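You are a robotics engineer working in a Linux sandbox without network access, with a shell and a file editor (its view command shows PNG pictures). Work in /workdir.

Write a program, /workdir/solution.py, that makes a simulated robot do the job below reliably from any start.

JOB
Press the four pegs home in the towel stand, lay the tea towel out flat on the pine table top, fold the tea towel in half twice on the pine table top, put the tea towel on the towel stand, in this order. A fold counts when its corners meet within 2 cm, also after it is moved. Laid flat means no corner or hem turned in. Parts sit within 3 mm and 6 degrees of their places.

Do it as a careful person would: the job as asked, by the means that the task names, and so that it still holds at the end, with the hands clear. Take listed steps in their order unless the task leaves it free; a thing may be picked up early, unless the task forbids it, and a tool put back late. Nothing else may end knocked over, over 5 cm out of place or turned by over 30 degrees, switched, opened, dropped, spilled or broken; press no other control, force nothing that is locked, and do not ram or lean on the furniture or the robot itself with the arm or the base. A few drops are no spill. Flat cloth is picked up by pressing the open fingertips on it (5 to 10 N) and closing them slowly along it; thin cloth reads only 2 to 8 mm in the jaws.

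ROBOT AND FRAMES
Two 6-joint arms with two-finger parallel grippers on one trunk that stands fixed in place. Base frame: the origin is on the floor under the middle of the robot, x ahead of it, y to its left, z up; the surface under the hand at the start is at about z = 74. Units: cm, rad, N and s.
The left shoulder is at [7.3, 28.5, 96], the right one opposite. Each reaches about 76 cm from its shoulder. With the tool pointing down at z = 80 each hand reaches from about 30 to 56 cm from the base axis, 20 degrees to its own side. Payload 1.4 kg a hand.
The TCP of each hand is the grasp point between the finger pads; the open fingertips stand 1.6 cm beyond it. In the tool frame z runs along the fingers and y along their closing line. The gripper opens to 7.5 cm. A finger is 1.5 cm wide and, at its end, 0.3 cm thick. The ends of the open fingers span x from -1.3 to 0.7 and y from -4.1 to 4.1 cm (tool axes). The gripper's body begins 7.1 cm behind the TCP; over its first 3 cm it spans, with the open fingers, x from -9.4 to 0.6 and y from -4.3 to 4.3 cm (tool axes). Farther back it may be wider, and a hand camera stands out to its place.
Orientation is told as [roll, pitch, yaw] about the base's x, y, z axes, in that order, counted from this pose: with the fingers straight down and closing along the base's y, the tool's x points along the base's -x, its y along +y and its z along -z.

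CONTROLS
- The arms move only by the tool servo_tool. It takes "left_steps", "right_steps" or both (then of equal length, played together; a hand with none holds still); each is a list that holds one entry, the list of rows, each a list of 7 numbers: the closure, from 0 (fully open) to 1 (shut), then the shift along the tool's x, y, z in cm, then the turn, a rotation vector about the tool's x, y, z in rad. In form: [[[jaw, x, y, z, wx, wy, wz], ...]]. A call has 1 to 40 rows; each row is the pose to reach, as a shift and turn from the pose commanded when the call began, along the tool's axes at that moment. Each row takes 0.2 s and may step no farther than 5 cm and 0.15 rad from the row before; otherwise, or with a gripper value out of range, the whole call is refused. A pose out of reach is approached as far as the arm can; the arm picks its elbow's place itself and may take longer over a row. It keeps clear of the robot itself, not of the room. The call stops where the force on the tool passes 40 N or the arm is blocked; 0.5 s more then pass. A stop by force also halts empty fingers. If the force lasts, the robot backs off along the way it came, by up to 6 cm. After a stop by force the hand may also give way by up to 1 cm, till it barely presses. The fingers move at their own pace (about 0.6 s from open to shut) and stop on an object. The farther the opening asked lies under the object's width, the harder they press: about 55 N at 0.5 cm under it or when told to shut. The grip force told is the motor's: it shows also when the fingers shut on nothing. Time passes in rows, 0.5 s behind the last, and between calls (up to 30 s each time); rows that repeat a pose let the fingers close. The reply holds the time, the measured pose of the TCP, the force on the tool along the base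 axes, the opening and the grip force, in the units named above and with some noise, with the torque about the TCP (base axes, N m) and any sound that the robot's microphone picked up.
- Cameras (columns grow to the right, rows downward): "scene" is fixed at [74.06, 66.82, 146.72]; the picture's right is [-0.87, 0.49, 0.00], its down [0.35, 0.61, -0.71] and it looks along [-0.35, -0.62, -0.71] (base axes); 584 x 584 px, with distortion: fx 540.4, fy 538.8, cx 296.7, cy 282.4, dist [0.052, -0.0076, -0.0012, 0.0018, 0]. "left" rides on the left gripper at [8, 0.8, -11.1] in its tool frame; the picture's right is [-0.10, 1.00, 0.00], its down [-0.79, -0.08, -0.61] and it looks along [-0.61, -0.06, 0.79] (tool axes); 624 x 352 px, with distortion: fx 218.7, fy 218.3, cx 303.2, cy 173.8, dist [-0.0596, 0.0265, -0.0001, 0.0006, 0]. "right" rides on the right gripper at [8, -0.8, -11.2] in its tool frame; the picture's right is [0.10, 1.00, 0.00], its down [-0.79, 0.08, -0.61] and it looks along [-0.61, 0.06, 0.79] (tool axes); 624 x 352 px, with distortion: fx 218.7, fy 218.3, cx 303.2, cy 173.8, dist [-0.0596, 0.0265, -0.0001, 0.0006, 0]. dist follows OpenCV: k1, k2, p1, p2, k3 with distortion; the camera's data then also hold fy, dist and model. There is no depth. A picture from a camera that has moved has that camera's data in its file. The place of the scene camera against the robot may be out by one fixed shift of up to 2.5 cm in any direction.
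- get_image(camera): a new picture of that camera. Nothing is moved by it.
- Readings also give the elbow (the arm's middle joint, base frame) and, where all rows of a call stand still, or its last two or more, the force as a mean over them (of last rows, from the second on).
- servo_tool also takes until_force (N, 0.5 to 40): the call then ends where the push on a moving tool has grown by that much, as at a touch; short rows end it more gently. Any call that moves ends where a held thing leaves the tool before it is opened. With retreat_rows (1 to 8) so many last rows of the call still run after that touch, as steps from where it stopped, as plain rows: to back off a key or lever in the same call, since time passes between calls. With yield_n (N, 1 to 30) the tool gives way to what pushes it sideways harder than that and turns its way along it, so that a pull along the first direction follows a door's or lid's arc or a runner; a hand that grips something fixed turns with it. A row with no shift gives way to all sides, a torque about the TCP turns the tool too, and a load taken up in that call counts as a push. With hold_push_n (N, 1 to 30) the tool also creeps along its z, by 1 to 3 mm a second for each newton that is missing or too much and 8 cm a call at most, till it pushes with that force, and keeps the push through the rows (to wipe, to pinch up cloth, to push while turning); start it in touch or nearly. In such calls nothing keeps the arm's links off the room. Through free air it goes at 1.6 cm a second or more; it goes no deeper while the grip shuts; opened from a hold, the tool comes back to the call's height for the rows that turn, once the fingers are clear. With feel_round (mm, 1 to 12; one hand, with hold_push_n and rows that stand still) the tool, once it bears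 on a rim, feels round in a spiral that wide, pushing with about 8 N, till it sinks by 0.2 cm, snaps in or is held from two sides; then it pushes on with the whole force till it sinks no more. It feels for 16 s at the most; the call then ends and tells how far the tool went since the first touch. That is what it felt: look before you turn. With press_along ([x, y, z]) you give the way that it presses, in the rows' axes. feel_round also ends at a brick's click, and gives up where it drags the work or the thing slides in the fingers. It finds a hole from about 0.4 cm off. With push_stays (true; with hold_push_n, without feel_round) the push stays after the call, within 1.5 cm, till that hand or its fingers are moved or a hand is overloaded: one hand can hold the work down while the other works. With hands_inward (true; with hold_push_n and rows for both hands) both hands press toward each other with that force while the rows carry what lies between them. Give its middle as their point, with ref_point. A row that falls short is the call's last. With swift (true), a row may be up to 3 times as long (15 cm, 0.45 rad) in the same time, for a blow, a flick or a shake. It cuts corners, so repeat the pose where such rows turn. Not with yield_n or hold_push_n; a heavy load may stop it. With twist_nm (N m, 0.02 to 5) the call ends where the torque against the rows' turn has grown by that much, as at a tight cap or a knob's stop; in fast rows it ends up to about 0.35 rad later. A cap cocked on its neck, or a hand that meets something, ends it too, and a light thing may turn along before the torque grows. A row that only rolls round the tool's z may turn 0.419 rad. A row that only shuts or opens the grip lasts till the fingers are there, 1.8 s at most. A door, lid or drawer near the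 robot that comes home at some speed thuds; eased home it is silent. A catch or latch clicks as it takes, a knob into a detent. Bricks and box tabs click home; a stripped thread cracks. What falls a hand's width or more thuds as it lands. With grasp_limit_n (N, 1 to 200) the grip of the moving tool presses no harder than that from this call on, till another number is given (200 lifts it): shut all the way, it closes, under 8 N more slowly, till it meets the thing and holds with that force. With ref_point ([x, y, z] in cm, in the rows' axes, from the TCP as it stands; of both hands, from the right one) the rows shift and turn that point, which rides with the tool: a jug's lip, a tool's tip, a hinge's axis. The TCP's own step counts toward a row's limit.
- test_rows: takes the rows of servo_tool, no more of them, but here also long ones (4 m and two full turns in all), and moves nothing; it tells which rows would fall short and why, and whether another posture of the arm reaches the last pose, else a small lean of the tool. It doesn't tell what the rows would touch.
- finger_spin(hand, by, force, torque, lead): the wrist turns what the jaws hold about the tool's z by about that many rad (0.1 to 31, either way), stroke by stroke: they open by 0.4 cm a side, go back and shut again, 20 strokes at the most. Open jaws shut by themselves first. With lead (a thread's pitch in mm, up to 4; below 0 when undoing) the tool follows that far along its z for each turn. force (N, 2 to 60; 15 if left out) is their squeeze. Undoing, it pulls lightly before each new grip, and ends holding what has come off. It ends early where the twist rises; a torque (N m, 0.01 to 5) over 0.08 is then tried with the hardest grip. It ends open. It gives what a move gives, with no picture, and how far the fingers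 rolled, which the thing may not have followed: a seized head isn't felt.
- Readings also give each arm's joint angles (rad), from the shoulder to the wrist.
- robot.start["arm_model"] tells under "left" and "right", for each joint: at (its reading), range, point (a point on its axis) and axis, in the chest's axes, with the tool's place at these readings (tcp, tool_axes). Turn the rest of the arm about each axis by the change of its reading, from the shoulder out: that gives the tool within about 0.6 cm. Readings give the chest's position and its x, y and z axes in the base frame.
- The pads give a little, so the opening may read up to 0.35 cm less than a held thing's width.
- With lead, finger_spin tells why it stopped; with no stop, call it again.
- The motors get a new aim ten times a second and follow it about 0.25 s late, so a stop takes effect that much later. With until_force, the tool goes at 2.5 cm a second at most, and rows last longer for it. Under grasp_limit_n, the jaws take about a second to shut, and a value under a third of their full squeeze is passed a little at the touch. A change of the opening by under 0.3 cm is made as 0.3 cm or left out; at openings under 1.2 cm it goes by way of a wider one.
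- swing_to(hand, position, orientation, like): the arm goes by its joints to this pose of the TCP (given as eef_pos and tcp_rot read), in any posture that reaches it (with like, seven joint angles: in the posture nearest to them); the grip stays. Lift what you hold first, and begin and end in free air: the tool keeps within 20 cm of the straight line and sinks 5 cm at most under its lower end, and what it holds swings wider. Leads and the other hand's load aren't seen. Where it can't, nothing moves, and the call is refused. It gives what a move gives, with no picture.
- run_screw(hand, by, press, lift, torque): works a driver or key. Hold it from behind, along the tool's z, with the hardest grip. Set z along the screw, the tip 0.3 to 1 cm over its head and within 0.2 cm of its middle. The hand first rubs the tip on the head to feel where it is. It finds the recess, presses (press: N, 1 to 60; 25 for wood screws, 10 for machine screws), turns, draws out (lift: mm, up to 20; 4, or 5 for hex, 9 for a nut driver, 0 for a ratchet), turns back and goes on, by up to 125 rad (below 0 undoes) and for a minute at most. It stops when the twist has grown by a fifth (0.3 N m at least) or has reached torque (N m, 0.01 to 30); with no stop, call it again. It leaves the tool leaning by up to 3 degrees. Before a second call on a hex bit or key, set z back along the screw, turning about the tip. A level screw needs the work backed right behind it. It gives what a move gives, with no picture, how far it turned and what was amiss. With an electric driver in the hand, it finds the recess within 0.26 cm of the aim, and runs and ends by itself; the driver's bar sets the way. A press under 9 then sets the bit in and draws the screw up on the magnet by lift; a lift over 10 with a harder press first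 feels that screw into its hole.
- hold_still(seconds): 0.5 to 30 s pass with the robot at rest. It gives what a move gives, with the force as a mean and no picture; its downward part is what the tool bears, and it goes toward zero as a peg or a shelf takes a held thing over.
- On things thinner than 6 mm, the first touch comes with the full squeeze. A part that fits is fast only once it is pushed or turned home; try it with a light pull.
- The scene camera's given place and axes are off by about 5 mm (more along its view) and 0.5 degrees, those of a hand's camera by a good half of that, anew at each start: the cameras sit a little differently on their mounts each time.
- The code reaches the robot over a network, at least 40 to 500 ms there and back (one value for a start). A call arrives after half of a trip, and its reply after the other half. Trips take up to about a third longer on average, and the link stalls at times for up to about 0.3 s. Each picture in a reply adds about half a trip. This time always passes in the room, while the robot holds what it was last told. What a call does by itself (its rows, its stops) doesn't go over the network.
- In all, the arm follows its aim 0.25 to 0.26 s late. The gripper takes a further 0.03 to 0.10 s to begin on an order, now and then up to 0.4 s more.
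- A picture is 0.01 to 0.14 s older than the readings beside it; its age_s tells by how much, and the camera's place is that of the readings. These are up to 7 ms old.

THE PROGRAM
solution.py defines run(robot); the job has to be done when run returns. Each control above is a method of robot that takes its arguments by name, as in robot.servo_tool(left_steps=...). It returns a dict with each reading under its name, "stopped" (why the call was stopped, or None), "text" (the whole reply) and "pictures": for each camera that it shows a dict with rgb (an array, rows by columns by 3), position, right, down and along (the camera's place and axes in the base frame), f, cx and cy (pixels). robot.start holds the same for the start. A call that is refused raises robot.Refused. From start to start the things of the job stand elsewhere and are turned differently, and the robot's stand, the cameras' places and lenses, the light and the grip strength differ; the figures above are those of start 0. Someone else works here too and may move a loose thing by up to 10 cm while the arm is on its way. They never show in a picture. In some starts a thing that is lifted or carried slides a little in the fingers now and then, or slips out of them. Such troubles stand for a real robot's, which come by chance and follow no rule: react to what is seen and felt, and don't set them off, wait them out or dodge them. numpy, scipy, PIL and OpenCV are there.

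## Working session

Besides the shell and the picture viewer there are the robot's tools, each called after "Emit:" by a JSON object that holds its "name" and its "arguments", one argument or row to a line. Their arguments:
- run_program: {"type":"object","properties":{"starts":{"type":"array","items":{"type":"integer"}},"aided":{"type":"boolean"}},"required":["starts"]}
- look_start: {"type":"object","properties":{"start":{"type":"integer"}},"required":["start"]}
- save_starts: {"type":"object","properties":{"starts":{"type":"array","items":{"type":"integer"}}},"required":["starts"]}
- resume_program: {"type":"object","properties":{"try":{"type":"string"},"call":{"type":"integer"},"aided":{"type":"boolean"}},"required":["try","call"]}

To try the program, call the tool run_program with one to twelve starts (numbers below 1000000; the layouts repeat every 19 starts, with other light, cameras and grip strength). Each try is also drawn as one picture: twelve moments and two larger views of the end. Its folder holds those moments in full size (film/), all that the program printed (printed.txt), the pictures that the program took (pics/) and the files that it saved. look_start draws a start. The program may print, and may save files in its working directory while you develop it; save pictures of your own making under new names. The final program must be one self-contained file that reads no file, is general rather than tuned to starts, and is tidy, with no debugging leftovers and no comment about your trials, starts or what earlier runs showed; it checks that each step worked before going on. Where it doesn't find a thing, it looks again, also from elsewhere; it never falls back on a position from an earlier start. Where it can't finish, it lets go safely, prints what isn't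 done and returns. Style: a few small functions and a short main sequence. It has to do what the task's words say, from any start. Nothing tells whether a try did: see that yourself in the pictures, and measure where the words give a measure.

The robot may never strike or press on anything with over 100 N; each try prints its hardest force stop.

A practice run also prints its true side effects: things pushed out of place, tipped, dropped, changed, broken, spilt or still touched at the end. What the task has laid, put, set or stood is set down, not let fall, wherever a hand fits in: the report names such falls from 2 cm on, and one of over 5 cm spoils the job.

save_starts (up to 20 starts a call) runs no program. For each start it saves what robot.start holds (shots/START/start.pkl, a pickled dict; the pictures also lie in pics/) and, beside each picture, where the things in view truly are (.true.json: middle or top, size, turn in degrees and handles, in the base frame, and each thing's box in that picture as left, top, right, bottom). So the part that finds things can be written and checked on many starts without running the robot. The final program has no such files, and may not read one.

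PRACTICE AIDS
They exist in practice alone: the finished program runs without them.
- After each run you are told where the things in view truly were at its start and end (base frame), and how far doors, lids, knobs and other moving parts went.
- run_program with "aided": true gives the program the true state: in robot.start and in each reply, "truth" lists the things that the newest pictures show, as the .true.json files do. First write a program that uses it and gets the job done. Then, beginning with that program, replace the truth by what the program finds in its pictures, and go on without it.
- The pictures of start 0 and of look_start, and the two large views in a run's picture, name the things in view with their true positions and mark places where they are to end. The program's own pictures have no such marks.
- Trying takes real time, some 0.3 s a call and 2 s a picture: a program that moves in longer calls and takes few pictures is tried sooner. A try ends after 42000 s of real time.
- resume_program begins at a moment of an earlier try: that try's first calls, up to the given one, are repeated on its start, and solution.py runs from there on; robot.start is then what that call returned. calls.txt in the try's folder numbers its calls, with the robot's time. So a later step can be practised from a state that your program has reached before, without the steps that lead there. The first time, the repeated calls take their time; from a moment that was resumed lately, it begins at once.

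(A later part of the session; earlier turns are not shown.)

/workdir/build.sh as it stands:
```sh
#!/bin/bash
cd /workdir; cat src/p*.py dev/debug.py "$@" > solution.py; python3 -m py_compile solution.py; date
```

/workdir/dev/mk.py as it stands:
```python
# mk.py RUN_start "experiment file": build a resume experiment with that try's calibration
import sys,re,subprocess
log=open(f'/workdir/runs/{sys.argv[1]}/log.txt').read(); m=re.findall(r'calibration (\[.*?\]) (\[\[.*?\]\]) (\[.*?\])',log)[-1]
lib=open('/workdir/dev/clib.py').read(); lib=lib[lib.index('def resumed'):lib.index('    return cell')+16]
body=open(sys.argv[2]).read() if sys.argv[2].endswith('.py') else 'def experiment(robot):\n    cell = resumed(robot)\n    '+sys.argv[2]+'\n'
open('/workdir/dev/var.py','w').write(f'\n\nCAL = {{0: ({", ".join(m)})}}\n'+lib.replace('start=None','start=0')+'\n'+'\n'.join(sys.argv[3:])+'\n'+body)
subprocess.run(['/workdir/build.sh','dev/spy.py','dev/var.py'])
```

View /workdir/view/a.png

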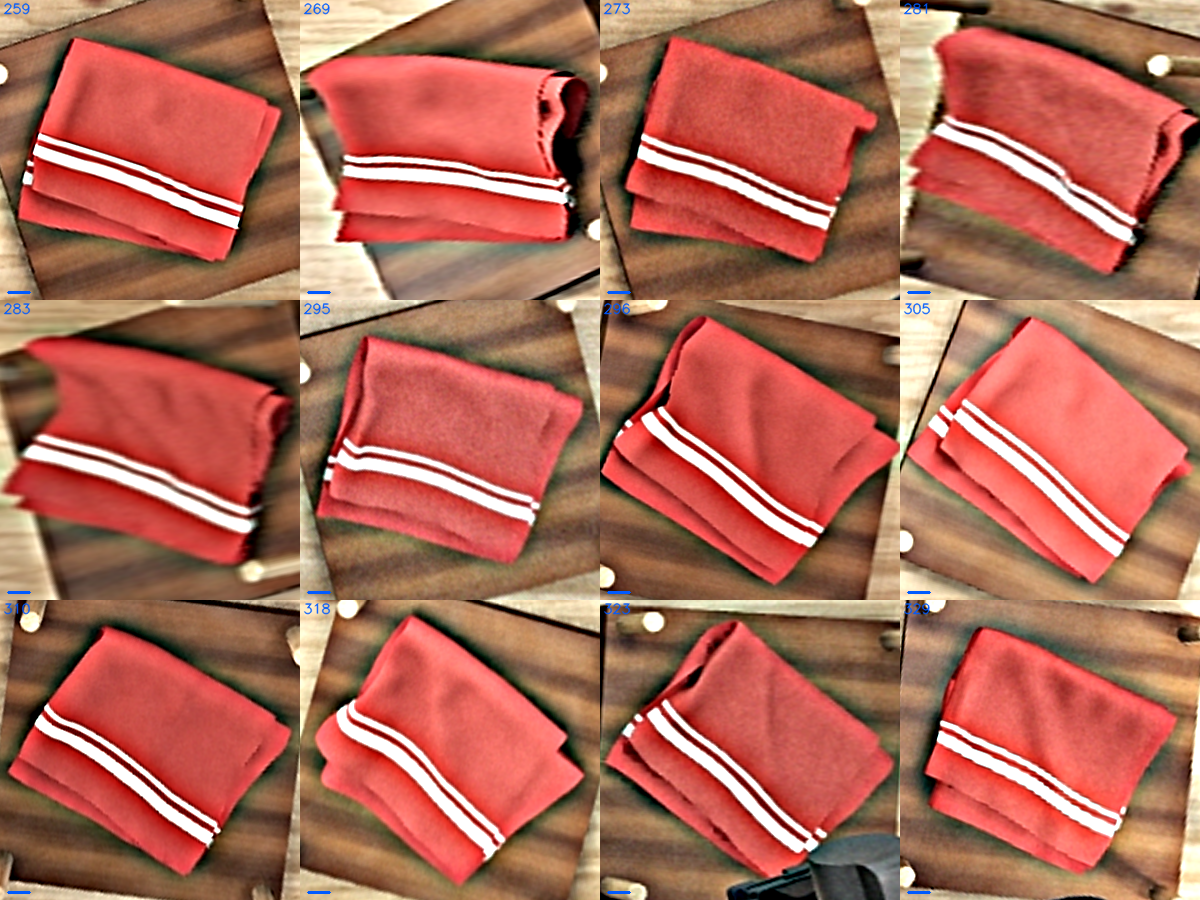

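```bash
cd /workdir && cat src/p8_towel.py
```

```text
# ---------------------------------------------------------------- taking and leaving cloth

def holds_cloth(arm):
    return 0.02 < arm.width() < 0.9


def check_held(*arms):
    if not all(map(holds_cloth, arms)):
        raise Trouble("the towel slipped out of the fingers")


def sight_corner(arm, guess, inward, facing):
    """Looks from straight above for the corner near guess. Gives its tip."""
    for height, ahead, aside in ((8, 4.5, 0), (10, 2, 2), (10, 2, -3), (12, 7, 0)):
        tip = guess + height * UP + ahead * way(facing) + (1 + aside) * way(inward)
        arm.move(arm.placed(tip, lean(facing, -10) @ hand(facing), margins=[1.0]), jaw=0.5)
        found = find_corner(arm.look(), guess, inward, 4 + abs(aside))
        if found is not None:
            return found
    raise Trouble("a corner of the towel is not to be seen")


def pinch_pose(arm, edge, inward, facing, inset, gap=0.8):
    """One fingertip on the table just outside the cloth's edge, the other on the cloth; and the jaw for that."""
    middle = at(edge, TABLE) + (inset - gap) / 2 * way(inward)
    for tilt in sorted(range(-20, 42, 2), key=abs):
        turn = lean(inward, 3) @ lean(facing, tilt) @ hand(facing)
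        point = middle - FINGER * turn[:, 2] - np.interp(tilt, [-8, 0, 8], [-0.3, 0.17, 0.65]) * turn[:, 0]
        if arm.reaches(point, turn) and arm.reaches(point + 3 * UP, turn):
            return point, turn, 1 - (inset + gap) / OPENING
    raise Trouble("a corner of the towel is out of reach")


def close_slowly(arm, pose):
    play({arm: [pose] * 6}, {arm: np.linspace(arm.jaw, 1, 6)[1:]})


def press_down(arm, point, turn, jaw):
    """Presses the fingertips on what lies at this pose. Gives the point aimed at."""
    arm.move(*((point + h * UP, turn) for h in (6, 2.5, 1.5)), jaw=jaw)
    point = point - 0.6 * at(arm.pose()[0] - point, 0)
    arm.move((point + 0.7 * UP, turn), arm.pressing(point - 0.3 * UP, turn, 8), step=1.5)
    return point


def pinch(arm, point, turn, jaw):
    """Presses the open fingertips down, closes them along the cloth and lifts it a little."""
    point = press_down(arm, point, turn, jaw)
    close_slowly(arm, arm.goal())
    arm.move((point + 2 * UP, turn), step=2, jaw=1.0)
    return holds_cloth(arm) and arm.width() > 0.075


def pinch_corner(arm, guess, inward, facing):
    for inset in (2.6, 2.8, 3.1, 2.8):
        corner = sight_corner(arm, guess, inward, facing)
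        play = GEAR_PLAY * np.sin(np.radians(facing - heading(corner - arm.root))) ** 2 * way(facing)
        if pinch(arm, *pinch_pose(arm, corner - play, inward, facing, inset)):
            return
    raise Trouble("the towel could not be pinched up")


def press_on(arm, place, turn, jaw):
    """Sets the fingertips on the cloth, firmly enough to draw it along."""
    point = tip_at(place, turn)[0]
    arm.move((point + 8 * UP, turn), (point + 1.4 * UP, turn), jaw=jaw, step=2.5)
    settle({arm: place}, (1, 1, 0))
    arm.move(arm.pressing(at(arm.goal()[0], point[2]), turn, 5), step=0.8)
    arm.pressed = point, turn


def draw(vectors, escort=None):
    """Hands that press on the cloth draw all that lies under them along; the escort goes to its pose meanwhile."""
    ends, poses = {}, dict(escort or {})
    for arm, vector in vectors.items():
        point, turn = arm.pressed = arm.pressed[0] + vector, arm.pressed[1]
        ends[arm] = arm.tip() + vector + max(0.42 - 0.1 * norm(vector), 0) * unit(vector)
        poses[arm] = arm.pressing(point + unit(vector), turn, 5)
    together(poses, step=0.8)
    settle(ends, (1, 1, 0))


def lift_off(arm):
    arm.move((arm.pose()[0] + 6 * UP, arm.pressed[1]), step=2)


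def slide(arm, start, vector, facing, jaw):
    press_on(arm, start, arm.placed(start, hand(facing))[1], jaw)
    draw({arm: vector})
    lift_off(arm)


def iron(arm, places, facing, jaw):
    """Presses the cloth flat at these places."""
    for place in places:
        point, turn = arm.placed(place, hand(facing))
        arm.move((press_down(arm, point, turn, jaw) + 5 * UP, turn), step=2)


def iron_corner(arm, corner, inward, facing):
    corner = sight_corner(arm, corner, inward, facing)
    iron(arm, [corner + inset * way(inward) + 0.3 * UP for inset in (4.0, 2.8)], facing, 0.8)


def scoop(arm, lip, overhang, inward, side):
    """Brings the lower finger up under the cloth that juts out at lip and closes, so that no layer is pushed in.

    Gives the place on the cloth up to which the fingertips reach."""
    def lower_finger(out, up, jaw=0.0):
        across = np.cos(np.radians(tilt)) * way(inward) + np.sin(np.radians(tilt)) * UP
        return lip - out * way(inward) + up * UP + (1 - jaw) * OPENING / 2 * across

    for tilt in range(37, 10, -3):
        turn = lean(inward, tilt) @ hand(inward + side)
        below = np.clip(OPENING * np.sin(np.radians(tilt)) - 1.2, 2, 3.2)
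        start = max(overhang + 1.2 - below * np.tan(np.radians(tilt)), 1.0)
        path = [tip_at(lower_finger(*place), turn) for place in ((4.5, 3), (4.5, 0), (start + 1.6, -below))]
        if arm.can_take(*((point - 0.9 * way(inward) - 0.4 * UP, turn) for point, _ in path)):
            break
    arm.move(*path, jaw=0.0, step=1.5)
    for out, up, arm.jaw in ((start, -below, 0), (0.6 * start + 0.3, -0.4 - below / 2, 0.16), (0.7, -0.75, 0.32),
                             (0.3, 0.3, 0.45)):
        settle({arm: lower_finger(out, up, arm.jaw)}, steps=5)
    reached, (point, turn) = arm.tip() - lower_finger(0, 0, arm.jaw) + lip, arm.goal()
    play({arm: [(point + 0.3 * k * UP, turn) for k in range(1, 7)]}, {arm: np.linspace(arm.jaw, 1, 6)[1:]})
    arm.grip(1.0)
    return at(reached, TABLE)


def jut_out(arm, edge, corner, diagonal, facing, wanted, single):
    """Slides a corner until it juts out over an edge of the table. Gives its tip, its heading and the overhang."""
    point, normal = edge
    inset, height, jaw = (3.8, 0.1, 1.0) if single else (8, 0.5, 0.5)
    for attempt in range(5):
        corner = sight_corner(arm, corner, diagonal, facing)
        diagonal = hem_headings(arm.view, corner, diagonal).mean() if single else diagonal
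        seen = find_edge(arm.view, corner + (point - corner) @ way(normal) * way(normal), normal, 1.5, least=0.08)
        overhang = ((point if seen is None else seen) - corner) @ way(normal)
        if -0.25 - 0.1 * attempt < overhang - wanted < 0.27 + 0.03 * attempt or attempt == 4:
            return corner, diagonal, overhang
        miss = (overhang - wanted) * way(normal)
        start = at(corner, TABLE + height) + inset * way(diagonal)
        slide(arm, start + max((point - start) @ way(normal) + 0.7, 0) * way(normal), miss, facing, jaw)
        corner = corner + miss


def back_out(arm, inward):
    """Opens the empty fingers and takes them back from the table's edge and up."""
    arm.shift(-1.2 * UP, jaw=0.45)
    point, turn = arm.goal()
    arm.move(*((point - 3.5 * way(inward) + height * UP, turn) for height in (1, 8)), step=1.5)


def lay_back(arm, tip):
    """Lays the held layers down with the fingertips over tip."""
    tip = at(tip, TABLE + 1.8)
    arm.move(tip_at(tip + UP, arm.goal()[1]), step=1.5)
    settle({arm: tip}, steps=5)
    let_go(arm)


def grip_at_edge(arm, edge, corner, diagonal, inward, side, layers):
    """Takes so many layers by the faces of a corner, at an edge of the table given by a point and its inward heading.

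    Gives the way from the corner to the fingertips and the corner's heading."""
    normal, facing = edge[1], inward + side
    for wanted in np.array([2.1, 2.3, 2.45, 2.55]) + 0.15 * (layers > 2):
        corner, diagonal, overhang = jut_out(arm, edge, corner, diagonal, facing, wanted, layers == 1)
        middle = way(np.clip(diagonal, inward - 4, inward + 25))
        clear = 0.5 * abs(np.tan(np.radians(inward - normal)))
        lip = at(corner, TABLE) + overhang / (middle @ way(normal)) * middle - clear * way(inward)
        log('edge grip', arm.side, overhang, diagonal, inward)
        depth = at(scoop(arm, lip, (lip - corner) @ way(inward), inward, side) - corner, 0)
        left_behind = None if layers == 1 else find_left_behind(arm.look(), *arm.pose(), corner, diagonal)
        if not holds_cloth(arm):
            log('RETRY scoop', arm.width())
            back_out(arm, inward)
        elif left_behind is not None:
            log('RETRY left behind', left_behind - corner)
            corner = left_behind
            lay_back(arm, corner + depth + 0.7 * way(inward))
            iron_corner(arm, corner, diagonal, facing)
        else:
            return depth, diagonal
    raise Trouble("the towel's layers could not all be gripped")


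def eased(arm):
    """The commanded pose less the pull on the cloth, by which the hand would spring away on opening."""
    point, turn = arm.goal()
    lag = at(point - arm.pose()[0], 0)
    log('lag', arm.side, lag)
    return point - max(norm(lag) - 0.8, 0) * unit(lag), turn


def let_go(*arms):
    """Opens a little, and each hand in turn backs off along the corner it held, which lays that down."""
    together({arm: eased(arm) for arm in arms})
    together({arm: arm.goal() for arm in arms}, jaw=0.72)
    for arm in arms:
        point, turn = arm.pose()[0], arm.goal()[1]
        out, upright = unit(at(-turn[:, 1] * np.sign(turn[2, 1]), 0)), hand(heading(-turn[:, 0]))
        tip = point + FINGER * turn[:, 2] + 3 * out
        arm.move(arm.placed(tip + 0.6 * UP, between((tip, turn), (tip, upright), 0.5)[1]),
                 arm.placed(tip + 8 * UP, upright), step=1.5)
        arm.make_way()


def lay_onto(cell, tips, course, path, corner=None):
    """Brings the held corners back against course and down, with the fingertips to their places, and lets go.

    If the corner under the right hand is given, both hands go by a last look at it."""
    def places(ahead, height):
        return {arm: at(tip + shift, TABLE + height) + ahead * way(course) for arm, (tip, _) in tips.items()}

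    def poses(ahead, height):
        return {arm: arm.placed(tip, tips[arm][1], margins=[2.3, 1.0]) for arm, tip in places(ahead, height).items()}

    shift = np.zeros(3)
    together(*(poses(*place) for place in path), step=1.5)
    seen = None if corner is None else find_corner(cell.right.look(), corner, course + 45, 3.5)
    shift = shift if seen is None else seen - corner
    log('close look', seen is not None, shift @ way(course), shift @ way(course + 90))
    together(poses(0.5, 1.7), step=1.5)
    settle(places(0, 1.8), steps=5)
    check_held(*tips)
    let_go(cell.right, cell.left)


# ---------------------------------------------------------------- the towel

SPREAD_AT = np.array([46.0, -18.5, TABLE])  # the middle of the near hem when the towel is laid out
SPREAD_COURSE, FOLD_COURSE, SECOND_COURSE = 12, 70, -14  # the headings along which it is laid out and folded
HEM_HALF = TOWEL_WIDTH / 2 - 1.35  # from the middle of a hem to the fingertips that hold its corner
CREASE_LEAD = 1.5  # in the second fold, the hand on the creased end leads the other one by so much
LEAST_SPAN = 14.8  # between the hands in the second fold, so that the end they hold has no slack
CORNER_ANGLE = 98  # between the hems of a flat corner, seen from its rounded tip


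def locate_towel(cell, z=TABLE):
    """The towel's corners, anticlockwise from the near left one, and the area it covers."""
    views = [cell.scene()]
    for arm, place, tilt in ((cell.right, [46, -24, 103], 40), (cell.right, [36, -30, 98], 10),
                             (cell.left, [38, 22, 101], 20), (None, None, None)):
        found = find_towel(views, z)
        if found is not None:
            return found
        if arm is not None:
            arm.move(arm.placed(np.array(place), lean(0, tilt) @ hand(0)))
            views.append(matched(arm.look(), views[0], z))
            cell.park(arm)
    raise Trouble("the towel is not to be seen")


def check_folded(cell, z, share, longest):
    """Makes sure that the towel at height z covers no more than this share of its area. Gives its middle."""
    (corners, area), most = locate_towel(cell, z), share * TOWEL_WIDTH * TOWEL_LENGTH
    if area < 0.68 * most:  # an arm may hide a part of it
        cell.park(cell.left, cell.right)
        corners, area = locate_towel(cell, z)
        cell.left.make_way()
        cell.right.make_way()
    log('folded', area / 1360, norm(corners - np.roll(corners, -1, 0)))
    if area > most or norm(corners - np.roll(corners, -1, 0)).max() > longest:
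        raise Trouble("the towel's layers do not lie on each other")
    return corners.mean(0)


def lies_flat(corners, area, slack):
    """Whether the towel shows its whole area and no side is short by more than slack; the free far hem by less."""
    short = [TOWEL_WIDTH, TOWEL_LENGTH] * 2 - norm(corners - np.roll(corners, -1, 0))
    return all(short < slack * np.array([1, 1, 0.6, 1])) and area > 0.92 * TOWEL_WIDTH * TOWEL_LENGTH


def shake_out(cell):
    """Swings the towel back and forth by its near corners, throws it out and draws it back down on the table."""
    left, right, course = cell.left, cell.right, SPREAD_COURSE

    def held(ahead, height, forward=None):
        if forward is None:
            forward = min(np.interp(ahead, [-10, 28], [58, 88]), np.interp(height, [20, 33, 41], [55, 80, 90]))
        middle, side = SPREAD_AT + ahead * way(course) + height * UP, 12 + 23 * min(height / 20, 1)
        turns = (lean(course, forward) @ lean(course - 90, tilt) @ hand(course - 90) for tilt in (side, 0))
        return {arm: arm.placed(middle + sign * (HEM_HALF - 0.5) * way(course + 90), turn, course, [1.0])
                for arm, sign, turn in zip((left, right), (1, -1), turns)}

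    def low(ahead, height, tilt):
        middle = SPREAD_AT + ahead * way(course) + height * UP
        return {arm: arm.placed(middle + sign * HEM_HALF * way(course + 90),
                                lean(course - sign * 45, tilt) @ hand(course - 90 - sign * 45))
                for arm, sign in ((left, 1), (right, -1))}

    together(held(3, 20, 20), held(0, 44), held(16.3, 44.7), step=3.5, rest=8)
    check_held(left, right)
    swing = [held(*place) for place in ((4.3, 44.7), (-7.7, 44.7), (4.6, 40), (17, 38.8), (29.3, 41.3), (28.9, 35.6),
                                        (26.6, 27.1), (20.6, 18.4), (18.6, 15.4))]
    play({arm: [station[arm] for station in swing] for arm in (left, right)}, swift=True)
    together(held(14, 15.4, 45), low(7, 12, 29), low(2.5, 6, 19), low(0, 1.5, 15), step=3)
    together({arm: arm.goal() for arm in (left, right)}, jaw=0.6)
    together({arm: (arm.goal()[0] + 8 * UP, arm.goal()[1]) for arm in (left, right)}, step=2)


def take_near_corners(cell):
    """The right hand takes its corner at the table's right edge, then the left hand takes its own at the near edge."""
    left, right, corners = cell.left, cell.right, locate_towel(cell)[0]
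    course = heading(corners[2:].sum(0) - corners[:2].sum(0))
    first, second = sight_corner(right, corners[0], course - 45, 45), sight_corner(right, corners[1], course + 45, -30)
    goal = at([48, cell.side_edge[0][1] + 0.5], TABLE)
    beside, inset = goal + [-3, 28.5, 0], 3.7 * way(course - 61) + 0.1 * UP
    farthest = max(first, beside, key=lambda place: norm(place - left.root))
    press_on(left, first + inset, left.placed(farthest + inset, hand(-55), margins=[3.0])[1], 1.0)
    press_on(right, second + 3.2 * way(course + 45) + 0.1 * UP, right.placed(goal + 3 * way(0), hand(-30))[1], 1.0)
    draw({left: beside - first, right: goal - second})
    lift_off(right)
    grips = {right: grip_at_edge(right, cell.side_edge, goal, course + 45, 60, -90, 1)}
    right.shift(3 * UP, step=2)
    for goal, other in ((cell.spot + [12, 9.5, 0], [22, -18.5, 8]), (cell.spot + [1, 6, 0], [20, -13, 9])):
        draw({left: goal - beside}, {right: right.placed(cell.spot + other, right.goal()[1])})
        beside = goal
    lift_off(left)
    grips[left] = grip_at_edge(left, (cell.spot, 0), goal, -35, 0, -90, 1)
    left.shift(3 * UP + 3 * way(0), step=2)
    return grips


def lay_flat(cell):
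    """Shakes the towel out by two corners until it lies flat."""
    for slack in (2.0, 2.4, 2.8, 3.4):
        try:
            take_near_corners(cell)
            shake_out(cell)
            cell.park(cell.left, cell.right)
            if lies_flat(*locate_towel(cell), slack):
                return
        except Trouble as trouble:
            log('RETRY flat', trouble)
            print(f"Laying the towel out again: {trouble}.")
            stand_back(cell)
    raise Trouble("the towel does not come to lie flat")


def survey(cell, find, facing, places):
    """What find makes of the right hand's picture, at the first of these places that shows it."""
    for place in places:
        cell.right.move(cell.right.placed(np.array(place), lean(facing, -12) @ hand(facing)))
        found = find(cell.right.look())
        if found is not None:
            return found
    raise Trouble("the table's edges and the tray are not to be seen")


def find_room(cell):
    """Finds the table's right edge, and the spot on its near edge with room between the tray and the stand."""
    above_tray = [41, -30, 97], [45, -25, 97], [38, -34, 97], [43, -27, 103]
    tray = survey(cell, find_tray, 90, above_tray)
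    edge = survey(cell, lambda view: find_edge(view, [31, -31], 0, 8), 90, above_tray)[0]
    cell.side_edge = survey(cell, lambda view: find_edge(view, [48, -45], 90, 8), -30,
                            ([51, -45, 86], [49, -42, 92], [53, -47, 90])), 90
    cell.park(cell.right)
    across = way(FOLD_COURSE)
    least = (tray @ across).max() + 4
    most = (square(cell.locate_stand(), BOARD_HALF, TABLE) @ across).min() - TOWEL_LENGTH / 2 - 3.5
    chosen = min(max(least, np.array([edge, -7.5, 0]) @ across), most)
    cell.spot = np.array([edge, (chosen - edge * across[0]) / across[1], TABLE])
    log('room', cell.spot, cell.side_edge[0])


def hem_held(cell, middle, course, ahead, height, forward, askew=0):
    """The poses in which the hands hold the near hem across course, so far ahead of middle and so high."""
    middle, half = middle + ahead * way(course) + height * UP, (HEM_HALF - 1.4) * way(course + 90)
    outward = np.interp(course, [SPREAD_COURSE, FOLD_COURSE], [SPREAD_COURSE, -40])
    return {cell.left: cell.left.placed(middle + half, lean(outward, 0.8 * forward) @ hand(course - 90 - askew)),
            cell.right: cell.right.placed(middle - half - np.interp(height, [15, 36], [0, 1.5]) * UP,
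                                          lean(course, forward) @ hand(course - 90))}


def lift_towel(cell):
    """Hangs the towel from its near corners. Gives how each hand holds its corner."""
    grips = take_near_corners(cell)
    together(hem_held(cell, SPREAD_AT, FOLD_COURSE - 35, -4, 20, 20),
             hem_held(cell, SPREAD_AT, FOLD_COURSE - 30, -2, 42, 45), step=2.5)
    return grips


def flat_corner(arm, guess, inward, slack):
    """The tip of the corner near guess, or None; and whether its hems meet at a right angle, within slack."""
    tip = find_corner(arm.look(), guess, inward, 7)
    return tip, tip is not None and abs(np.ptp(hem_headings(arm.view, tip, inward)) - CORNER_ANGLE) < slack


def trail_lower_half(cell, slack):
    """Trails the hanging towel's lower half on the table from the chosen spot on. Gives its two corners."""
    aim, course = cell.spot, FOLD_COURSE
    for _ in range(6):
        held = partial(hem_held, cell, aim + TOWEL_WIDTH / 2 * way(course - 90), course)
        together(held(3, 41, 40), held(-5, 43, 40), step=2.5, rest=3)
        together(held(-5, 41.4, 40), held(5, 37.7, 40), held(12.5, 31.5, 40), held(19, 24.6, 40), held(23.5, 18.2, 35),
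                 held(13.7, 11.5, -3, 14), step=2)
        check_held(cell.left, cell.right)
        near, near_flat = flat_corner(cell.left, cell.spot + way(0), FOLD_COURSE - 45, slack)
        if near is None:
            continue
        far, far_flat = flat_corner(cell.right, near + TOWEL_WIDTH * way(FOLD_COURSE - 90), FOLD_COURSE + 45, slack)
        miss, veer = cell.spot - near, 0 if far is None else FOLD_COURSE - 90 - heading(far - near)
        log('landed', near_flat, far_flat, miss, veer)
        placed = -1.7 < miss[0] < 1.3 and abs(miss[1]) < 1.8 and abs(veer) < 4
        if placed and near_flat and far_flat and norm(far - near) > TOWEL_WIDTH - 1.5:
            return near, far
        aim, course = aim + 0.8 * miss, course + 0.7 * veer
    raise Trouble("the towel's lower half does not come to lie straight")


def begin_first_fold(cell):
    """Lifts the flat towel and trails half of it down again; lays it flat anew if that fails."""
    for slack in (12, 20):
        try:
            return lift_towel(cell), *trail_lower_half(cell, slack)
        except Trouble as trouble:
            log('RETRY fold', trouble)
            print(f"Beginning the fold again: {trouble}.")
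            stand_back(cell)
            lay_flat(cell)
    return lift_towel(cell), *trail_lower_half(cell, 35)


def roll_crease(cell, near, far, course):
    """Draws the upper half out and brings it back towards the lower half's corners, till the bend lies halfway.

    That shifts those corners; gives where they lie then."""
    held = partial(hem_held, cell, (near + far) / 2 + 0.5 * way(course + 90), course - 4)
    together(held(23, 18.2, 35), held(13.9, 11.5, -3, 14), step=2)
    for arm, corner, inward in ((cell.left, near, course - 45), (cell.right, far, course + 45)):
        seen = find_corner(arm.look(), corner, inward)
        yield corner if seen is None else seen


def fold_once(cell):
    """Lays the towel's near corners on its far ones and presses the crease."""
    left, right = cell.left, cell.right
    grips, near, far = begin_first_fold(cell)
    course, tips = heading(far - near) + 90, {}
    near, far = roll_crease(cell, near, far, course)
    log('rolled', (left.tip() - near) @ way(course), (right.tip() - far) @ way(course))
    for arm, corner, diagonal in ((right, far + 0.9 * way(course - 90) + 0.1 * way(course), course + 45),
                                  (left, near + 0.3 * way(course + 90) + 2.2 * way(course), course - 45)):
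        depth, was = grips[arm]
        tips[arm] = (corner + rot(np.radians(diagonal - was) * UP) @ depth + 0.3 * way(diagonal),
                     lean(diagonal, 31) @ hand(diagonal - 92))
    lay_onto(cell, tips, course, ((7, 7), (3.4, 3.8), (1.4, 2)))
    crease = near + (TOWEL_LENGTH / 2 - 1.7) * way(course) + 0.2 * UP
    iron(left, [crease + d * way(course - 90) for d in (15, 9, 3.2)], course - 180, 0.6)
    left.make_way()
    check_folded(cell, TABLE + 0.3, 0.58, TOWEL_WIDTH + 4)
    cell.open_corner = near, course - 45


def ends_held(cell, span, aim, ahead, height, skew=0):
    """The poses in which the hands hold an end of the once folded towel, the right one so far ahead of aim."""
    left, right, course = cell.left, cell.right, SECOND_COURSE
    tip = aim + ahead * way(course) + height * UP
    return {right: right.placed(tip, lean(course + 90, 25) @ hand(course + 100), margins=[1.5]),
            left: left.placed(tip + span * way(course + 90) - skew * way(course),
                              lean(course - 90, 30) @ hand(course + 75))}


def trail_over_edge(cell, span):
    """Hangs the once folded towel over the table's edge and draws its lower half up on the table.

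    Gives that half's open corner and the heading of its length."""
    spot, course, across = cell.spot, SECOND_COURSE, way(SECOND_COURSE + 90)
    aim, pull = spot + across, 29.5
    for _ in range(5):
        held = partial(ends_held, cell, span, aim)
        together(held(3, 12), held(1, 24), held(-7.5, 34), step=2.5, rest=3)
        together(held(-7.5, 25), held(0.5, 24), held(9.5, 20, 0.5), held(17.5, 13, 0.8), held(pull - 4, 7, 0.8),
                 held(pull, 5, 0.8), held(pull - 5, 10), held(pull - 11, 12, 1.0), step=2)
        check_held(cell.left, cell.right)
        corner = find_corner(cell.right.look(), spot, course + 45, 11)
        end = find_corner(cell.left.look(), spot + 0.8 * UP + (TOWEL_LENGTH / 2 - 1) * across, course - 45, 11)
        if corner is not None:
            miss = spot + [1, 0.5, 0] - corner
            if end is not None and miss[0] < 1.7 and abs(miss[1]) < 3:
                return corner, heading(end - corner) - 90
            aim, pull = aim + 0.8 * miss[1] * across, pull + max(miss[0], 0)
    raise Trouble("the towel's lower half does not come to lie on the table")


def fold_again(cell):
    """Takes one end of the once folded towel by its open corner and its crease, and lays it on the other end."""
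    left, right, (corner, diagonal) = cell.left, cell.right, cell.open_corner
    depth, _ = grip_at_edge(right, (cell.spot, 0), corner, diagonal, 0, 90, 2)
    turn = right.goal()[1]
    crease = at(right.tip() - depth, TABLE + 0.6) + (TOWEL_LENGTH / 2 - 0.6) * way(diagonal + 45)
    right.move(tip_at(at(right.tip(), TABLE + 2.2), lean(90, 14) @ turn))
    pinch_corner(left, crease, diagonal - 80, diagonal + 10)
    span = max((left.tip() - right.tip()) @ way(diagonal + 45), LEAST_SPAN)
    corner, course = trail_over_edge(cell, span + 0.9)
    tip = corner + depth + 1.2 * way(0) - 0.6 * way(course + 90)
    creased_end = tip + span * way(course + 90) - CREASE_LEAD * way(course)
    lay_onto(cell, {left: (creased_end, lean(course - 35, 25) @ hand(course + 55)), right: (tip, turn)},
             course, ((9.7, 10), (4.3, 7.7), (2, 5.6), (0.9, 4)), corner)
    iron_corner(left, corner, course + 45, course - 45)
    left.make_way()
    check_folded(cell, TABLE + 0.6, 0.32, TOWEL_LENGTH / 2 + 5)
    cell.open_corner = corner, course + 45


def trail(arm, middle, course, places, **options):
    """Takes the held corners through places: how far ahead and left of middle, how high, how much leaning."""
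    arm.move(*(arm.placed(at(middle, BOARD + height) + ahead * way(course) + aside * way(course + 90),
                          lean(course - 2 * aside, forward) @ hand(course - 2 * aside - 90))
               for ahead, aside, height, forward in places), **options)


def put_on_stand(cell):
    """The left hand takes all four corners, hangs the towel over the stand and lays it down towards itself.

    It swerves to the left on the way down, which spreads the creased ends out."""
    arm, (corner, diagonal), stand = cell.left, cell.open_corner, cell.locate_stand()
    inward = min(diagonal, 15)
    grip_at_edge(arm, (cell.spot, 0), corner, diagonal, inward, -90, 4)
    trail(arm, arm.tip(), inward, ((2, 0, 3, 35), (6, 0, 10, 20), (12, 0, 30, 20)), step=2.5)
    stand = follow_stand(cell.scene(), stand)
    course = np.clip(stand[2], *heading(at(stand, 0) - 8 * way(0) - arm.root) + np.array([-8, 45]))
    middle = at(stand, BOARD) - 2.9 * way(course + 90)
    trail(arm, middle, course, ((14, 0, 33, 30), (15, 0, 27, 30)), step=2.5, rest=4)
    check_held(arm)
    trail(arm, middle, course, ((14, 2.5, 24, 30), (9, 5, 21, 25), (3, 4.2, 15, 20), (-3, 1.5, 8, 25),
                                (-6.5, 0, 3.5, 35), (-8, 0, 1.2, 40)), step=2)
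    let_go(arm)
    iron_corner(arm, middle - 11 * way(course), course, course - 90)
    arm.make_way()
    if norm((check_folded(cell, BOARD + 0.6, 0.34, TOWEL_LENGTH / 2 + 5) - stand)[:2]) > 6.5:
        raise Trouble("the towel does not lie in the middle of the stand")
```

```bash
cd /workdir && cat dev/mk3.sh; wc -l src/*; cat dev/final.py
```

```text
#!/bin/bash
cd /workdir
case $1 in 323) S="dict(span=16.8,aim=[29.06,-11.35],depth=[1.3,0.8])";; 326) S="dict(span=14.8,aim=[29.74,-6.53],depth=[1.87,1.3])";; esac
python3 dev/mk.py 149_start$1 dev/x_f3.py "S0=$S" "V=dict($2)"
   93 src/p1_base.py
  102 src/p2_view.py
  159 src/p3_find.py
   95 src/p4_cloth.py
  214 src/p5_arm.py
   91 src/p6_cell.py
  237 src/p7_pegs.py
  536 src/p8_towel.py
   51 src/p9_main.py
 1578 total
import glob,re,ast,py_compile
s=''.join(open(f).read() for f in sorted(glob.glob('/workdir/src/p*.py')))
s=''.join(l for l in s.splitlines(True) if not l.lstrip().startswith('log('))
open('/workdir/view/final.py','w').write(s); t=ast.parse(s)
for i,l in enumerate(s.splitlines(),1):
    if len(l)>120: print('long',i,len(l),l.strip()[:60])
names=[n.id for n in ast.walk(t) if isinstance(n,ast.Name) and isinstance(n.ctx,ast.Load)]+[n.attr for n in ast.walk(t) if isinstance(n,ast.Attribute) and isinstance(n.ctx,ast.Load)]
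for n in ast.walk(t):
    if isinstance(n,ast.FunctionDef):
        if n.name not in names and n.name not in('run','__init__'): print('unused def',n.name)
        loads={m.id for m in ast.walk(n) if isinstance(m,ast.Name) and isinstance(m.ctx,ast.Load)}
        st={m.id for m in ast.walk(n) if isinstance(m,ast.Name) and isinstance(m.ctx,ast.Store)}|{a.arg for a in n.args.args}|{m.name for m in ast.walk(n) if isinstance(m,ast.ExceptHandler) and m.name}
        if st-loads-{'_','self'}: print('unused in',n.name,st-loads-{'_','self'})
        if n.end_lineno-n.lineno>=24: print('big',n.name,n.end_lineno-n.lineno+1)
for n in t.body:
    if isinstance(n,ast.Assign):
        for m in ast.walk(n):
            if isinstance(m,ast.Name) and isinstance(m.ctx,ast.Store) and m.id not in names: print('unused const',m.id)
print(len(s.splitlines()),'lines',[w for w in ('log(','note(','truth','pegs_near','open(') if w in s])
```

```bash
cd /workdir && cat dev/x_f3.py; cat dev/mk.py; cat dev/fin2.py; dev/mk3.sh 326 "name='x',back=((5,10,0),(11,12,1)),path=((9.7,10,2.8),(4.3,7.7,2.8),(2,5.6,2.8),(0.9,4,2.8)),last=((0.5,1.7,2.8),(0,1.8,2.8))"
```

```text
def experiment(robot):
    cell = resumed(robot); left, right = cell.left, cell.right
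    left.jaw = right.jaw = 1.0
    span, aim, pull = S0['span'], at(S0['aim'], TABLE), 29.5
    held = partial(ends_held, cell, span + 0.9, aim)
    for arm, pose in held(-7.5, 34).items(): log('resync', arm.pose()[0] - pose[0]); arm.command = arm.as_read(*pose)
    _tog(held(-7.5, 25), held(0.5, 24), held(9.5, 20, 0.5), held(17.5, 13, 0.8), held(pull - 4, 7, 0.8), held(pull, 5, 0.8), *(held(pull - d, h, k) for d, h, k in V['back']), step=2)
    spot = np.array([29.5, -7.5, TABLE])
    corner = find_corner(right.look(), spot, 31, 11); end = find_corner(left.look(), spot + 0.8 * UP + 19 * way(76), -59, 11)
    course = heading(end - corner) - 90; u, w = way(course), way(course + 90); c0 = np.array(peek()['own_corners'])[1:3].mean(0)
    tip = corner + at(S0['depth'], 0) + V.get('tip', 1.2) * way(0) - 0.6 * w
    turns = {left: lean(course - 35, 25) @ hand(course + 55), right: lean(0, 34) @ hand(90)}; shift = np.zeros(3)
    def places(ahead, height, lead=1.5, inn=0, lower=0):
        p = at(tip + shift, TABLE + height) + ahead * u
        return {left: p + (span - inn) * w - lead * u - lower * UP, right: p}
    def poses(*a): return {arm: arm.placed(p, turns[arm], margins=[2.3, 1.0]) for arm, p in places(*a).items()}
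    _tog(*(poses(*p) for p in V['path']), step=1.5)
    seen = find_corner(right.look(), corner, course + 45, 3.5); shift = shift if seen is None else seen - corner
    c1 = np.array(peek()['own_corners'])[1:3].mean(0)
    *last, fin = V.get('last', ((0.5, 1.7), (0, 1.8)))
    DBG['lay'] = 2; _tl('close')
    together(*(poses(*p) for p in last), step=1.5)
    settle(places(*fin), steps=5)
    let_go(right, left); DBG['lay'] = 0
    def offs():
        T = peek(); c = np.array(T['own_corners']); b = c[1:3].mean(0); q = rel(c[[0, 3]].mean(0), b, course); rim = rel(T['corners'], b, course)[:, :2]
        return 'top %4.1f %4.1f sp %.1f crease %.1f %.1f' % (q[0], q[1], spread(c), rim[(rim @ [1, -1]).argmax(), 0], rim[(rim @ [1, 1]).argmax(), 0]), b
    a, c2 = offs(); _pat(left, corner, course + 45, course - 45); b, _ = offs()
    p = corner + 19 * w + 2 * u + 9 * UP; left.move(left.placed(p + 3 * way(course - 45), lean(course - 45, -10) @ hand(course - 45), margins=[1.0]), jaw=0.3); v = left.look()
    s = np.linspace(5, -5, 200); g = at(corner + 19 * w + 2 * u, TABLE + 0.4) + s[:, None, None] * u + s[None, :, None] * w; px = v.project(g).astype(np.float32)
    im = cv2.remap(v.rgb, px[..., 0], px[..., 1], cv2.INTER_CUBIC); im = np.clip(im + 1.5 * (im - cv2.GaussianBlur(im, (0, 0), 8)), 0, 255).astype(np.uint8)
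    cv2.imwrite('crease.png', im[..., ::-1]); print(V['name'], 'course %.0f' % course, 'drag %.1f %.1f' % ((c1 - c0) @ u, (c2 - c1) @ u), a, '| ironed', b)
# mk.py RUN_start "experiment file": build a resume experiment with that try's calibration
import sys,re,subprocess
log=open(f'/workdir/runs/{sys.argv[1]}/log.txt').read(); m=re.findall(r'calibration (\[.*?\]) (\[\[.*?\]\]) (\[.*?\])',log)[-1]
lib=open('/workdir/dev/clib.py').read(); lib=lib[lib.index('def resumed'):lib.index('    return cell')+16]
body=open(sys.argv[2]).read() if sys.argv[2].endswith('.py') else 'def experiment(robot):\n    cell = resumed(robot)\n    '+sys.argv[2]+'\n'
open('/workdir/dev/var.py','w').write(f'\n\nCAL = {{0: ({", ".join(m)})}}\n'+lib.replace('start=None','start=0')+'\n'+'\n'.join(sys.argv[3:])+'\n'+body)
subprocess.run(['/workdir/build.sh','dev/spy.py','dev/var.py'])
exec(open('/workdir/dev/dv.py').read())
import os; T=[]
for r in sys.argv[1:]:
    d='/workdir/runs/'+r
    f=sorted(glob.glob(d+'/pics/*scene.png'))[-1]; p=json.load(open(f[:-3]+'json')); p['rgb']=cv2.imread(f)[...,::-1]; v=View(p)
    z=BOARD+.6; size=int(os.environ.get("S",330)); half=14
    rim,sure=towel_rim([v],np.array([52,32,z]),26,0.2); c=(rim.min(0)+rim.max(0))/2
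    s=np.linspace(half,-half,size); g=c+np.stack([*np.meshgrid(s,s,indexing='ij'),np.zeros((size,size))],-1)
    px=v.project(g).astype(np.float32); im=cv2.remap(v.rgb,px[...,0],px[...,1],cv2.INTER_CUBIC)
    im=np.clip(im+1.5*(im-cv2.GaussianBlur(im,(0,0),12)),0,255).astype(np.uint8)
    cv2.line(im,(8,size-8),(8+int(2*size/2/half),size-8),(0,90,255),2)
    cv2.putText(im,d[-3:],(3,13),0,0.45,(0,90,255),1,cv2.LINE_AA); T.append(im)
show(T,int(os.environ.get("C",3)))
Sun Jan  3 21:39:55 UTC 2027
```

Emit:
{"name": "resume_program", "arguments": {
  "try": "149_start326",
  "call": 464,
  "aided": true
}}

```text
start 326: the program ran to its end; ended at 893 s after 46 calls; force stops 0; side effects: none; picture: runs/158_start326/film.png
truly, at the start (base frame, cm): towel stand middle [51.1, 34.1, 74.8], turned -65.0 degrees; pine peg middle [35.9, -23.4, 77.4], turned -89.0 degrees; pine peg middle [36.0, -28.6, 77.4], turned -89.0 degrees; pine peg middle [36.1, -33.8, 77.4], turned -89.0 degrees; pine peg middle [36.2, -39.0, 77.4], turned -89.0 degrees; tea towel middle [58.4, -30.1, 75.2], its own corners [[44.1, -16.2, 74.1], [46.0, -40.5, 74.1], [71.2, -42.8, 74.1], [70.9, -19.5, 74.1]], 48% lying open; pine table top top [69.5, 40.0, 74.0], turned -90.0 degrees; towel stand top [51.1, 34.1, 75.7], turned -65.0 degrees; peg tray middle [36.0, -31.2, 74.6], turned -89.0 degrees
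truly, at the end (base frame, cm): towel stand middle [51.1, 34.1, 74.8], turned -65.0 degrees; pine peg middle [34.9, 40.0, 77.5], turned 1.0 degrees; pine peg middle [57.0, 50.3, 77.5], turned 11.0 degrees; pine peg middle [67.3, 28.2, 77.5], turned 0.0 degrees; pine peg middle [45.1, 17.9, 77.6], turned -5.0 degrees; tea towel middle [38.5, 0.3, 74.6], its own corners [[27.9, -6.1, 74.5], [29.1, -6.9, 74.1], [28.7, -6.9, 74.3], [28.0, -5.7, 74.4]], 26% lying open; pine table top top [69.5, 40.0, 74.0], turned -90.0 degrees; towel stand top [51.1, 34.1, 75.7], turned -65.0 degrees; peg tray middle [36.0, -31.2, 74.6], turned -89.0 degrees
x course -14 drag 0.0 0.0 top -0.8  0.6 sp 1.2 crease 14.9 15.0 | ironed top -1.2  0.7 sp 1.7 crease 14.8 15.5
real s 171
```

```bash
cd /workdir && python3 -c "
import cv2,glob,numpy as np
fs=sorted(glob.glob('runs/15*_start*/crease.png')); T=[]
for f in fs:
    im=cv2.resize(cv2.imread(f),(260,260)); cv2.putText(im,f[5:17],(3,13),0,0.45,(255,90,0),1); cv2.line(im,(8,250),(60,250),(255,90,0),2); T.append(im)
while len(T)%4: T.append(T[0]*0)
cv2.imwrite('view/a.png',np.vstack([np.hstack(T[i:i+4]) for i in range(0,len(T),4)]))
"; for d in runs/15[0-68]_start*; do echo $d $(tail -3 $d/printed.txt | grep course); done
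```

```text
runs/151_start326 base course -14 drag 0.0 -0.8 top -0.8 0.8 sp 1.4 crease 14.7 16.9 | ironed top -1.5 1.1 sp 2.3 crease 14.8 17.2
runs/152_start326 early+low course -14 drag 0.0 0.0 top -0.5 0.7 sp 1.2 crease 15.8 16.0 | ironed top -0.7 0.8 sp 1.3 crease 15.8 16.2
runs/153_start326 early+lower course -14 drag 0.0 0.0 top -0.4 0.6 sp 1.0 crease 16.0 15.9 | ironed top -0.4 0.6 sp 1.0 crease 16.1 15.9
runs/154_start326 lowest course -14 drag 0.0 0.1 top -0.4 0.7 sp 1.0 crease 16.0 15.7 | ironed top -0.4 0.6 sp 1.0 crease 16.1 15.9
runs/155_start323 early+lower course -23 drag 0.0 -1.3 top -0.1 0.8 sp 1.8 crease 14.6 16.1 | ironed top -0.2 0.8 sp 1.9 crease 14.5 16.5
runs/156_start323 early+lower course -23 drag 0.0 -1.1 top -0.3 1.2 sp 1.9 crease 14.5 15.9 | ironed top -0.3 1.2 sp 2.0 crease 14.4 16.1
runs/158_start326 x course -14 drag 0.0 0.0 top -0.8 0.6 sp 1.2 crease 14.9 15.0 | ironed top -1.2 0.7 sp 1.7 crease 14.8 15.5
```

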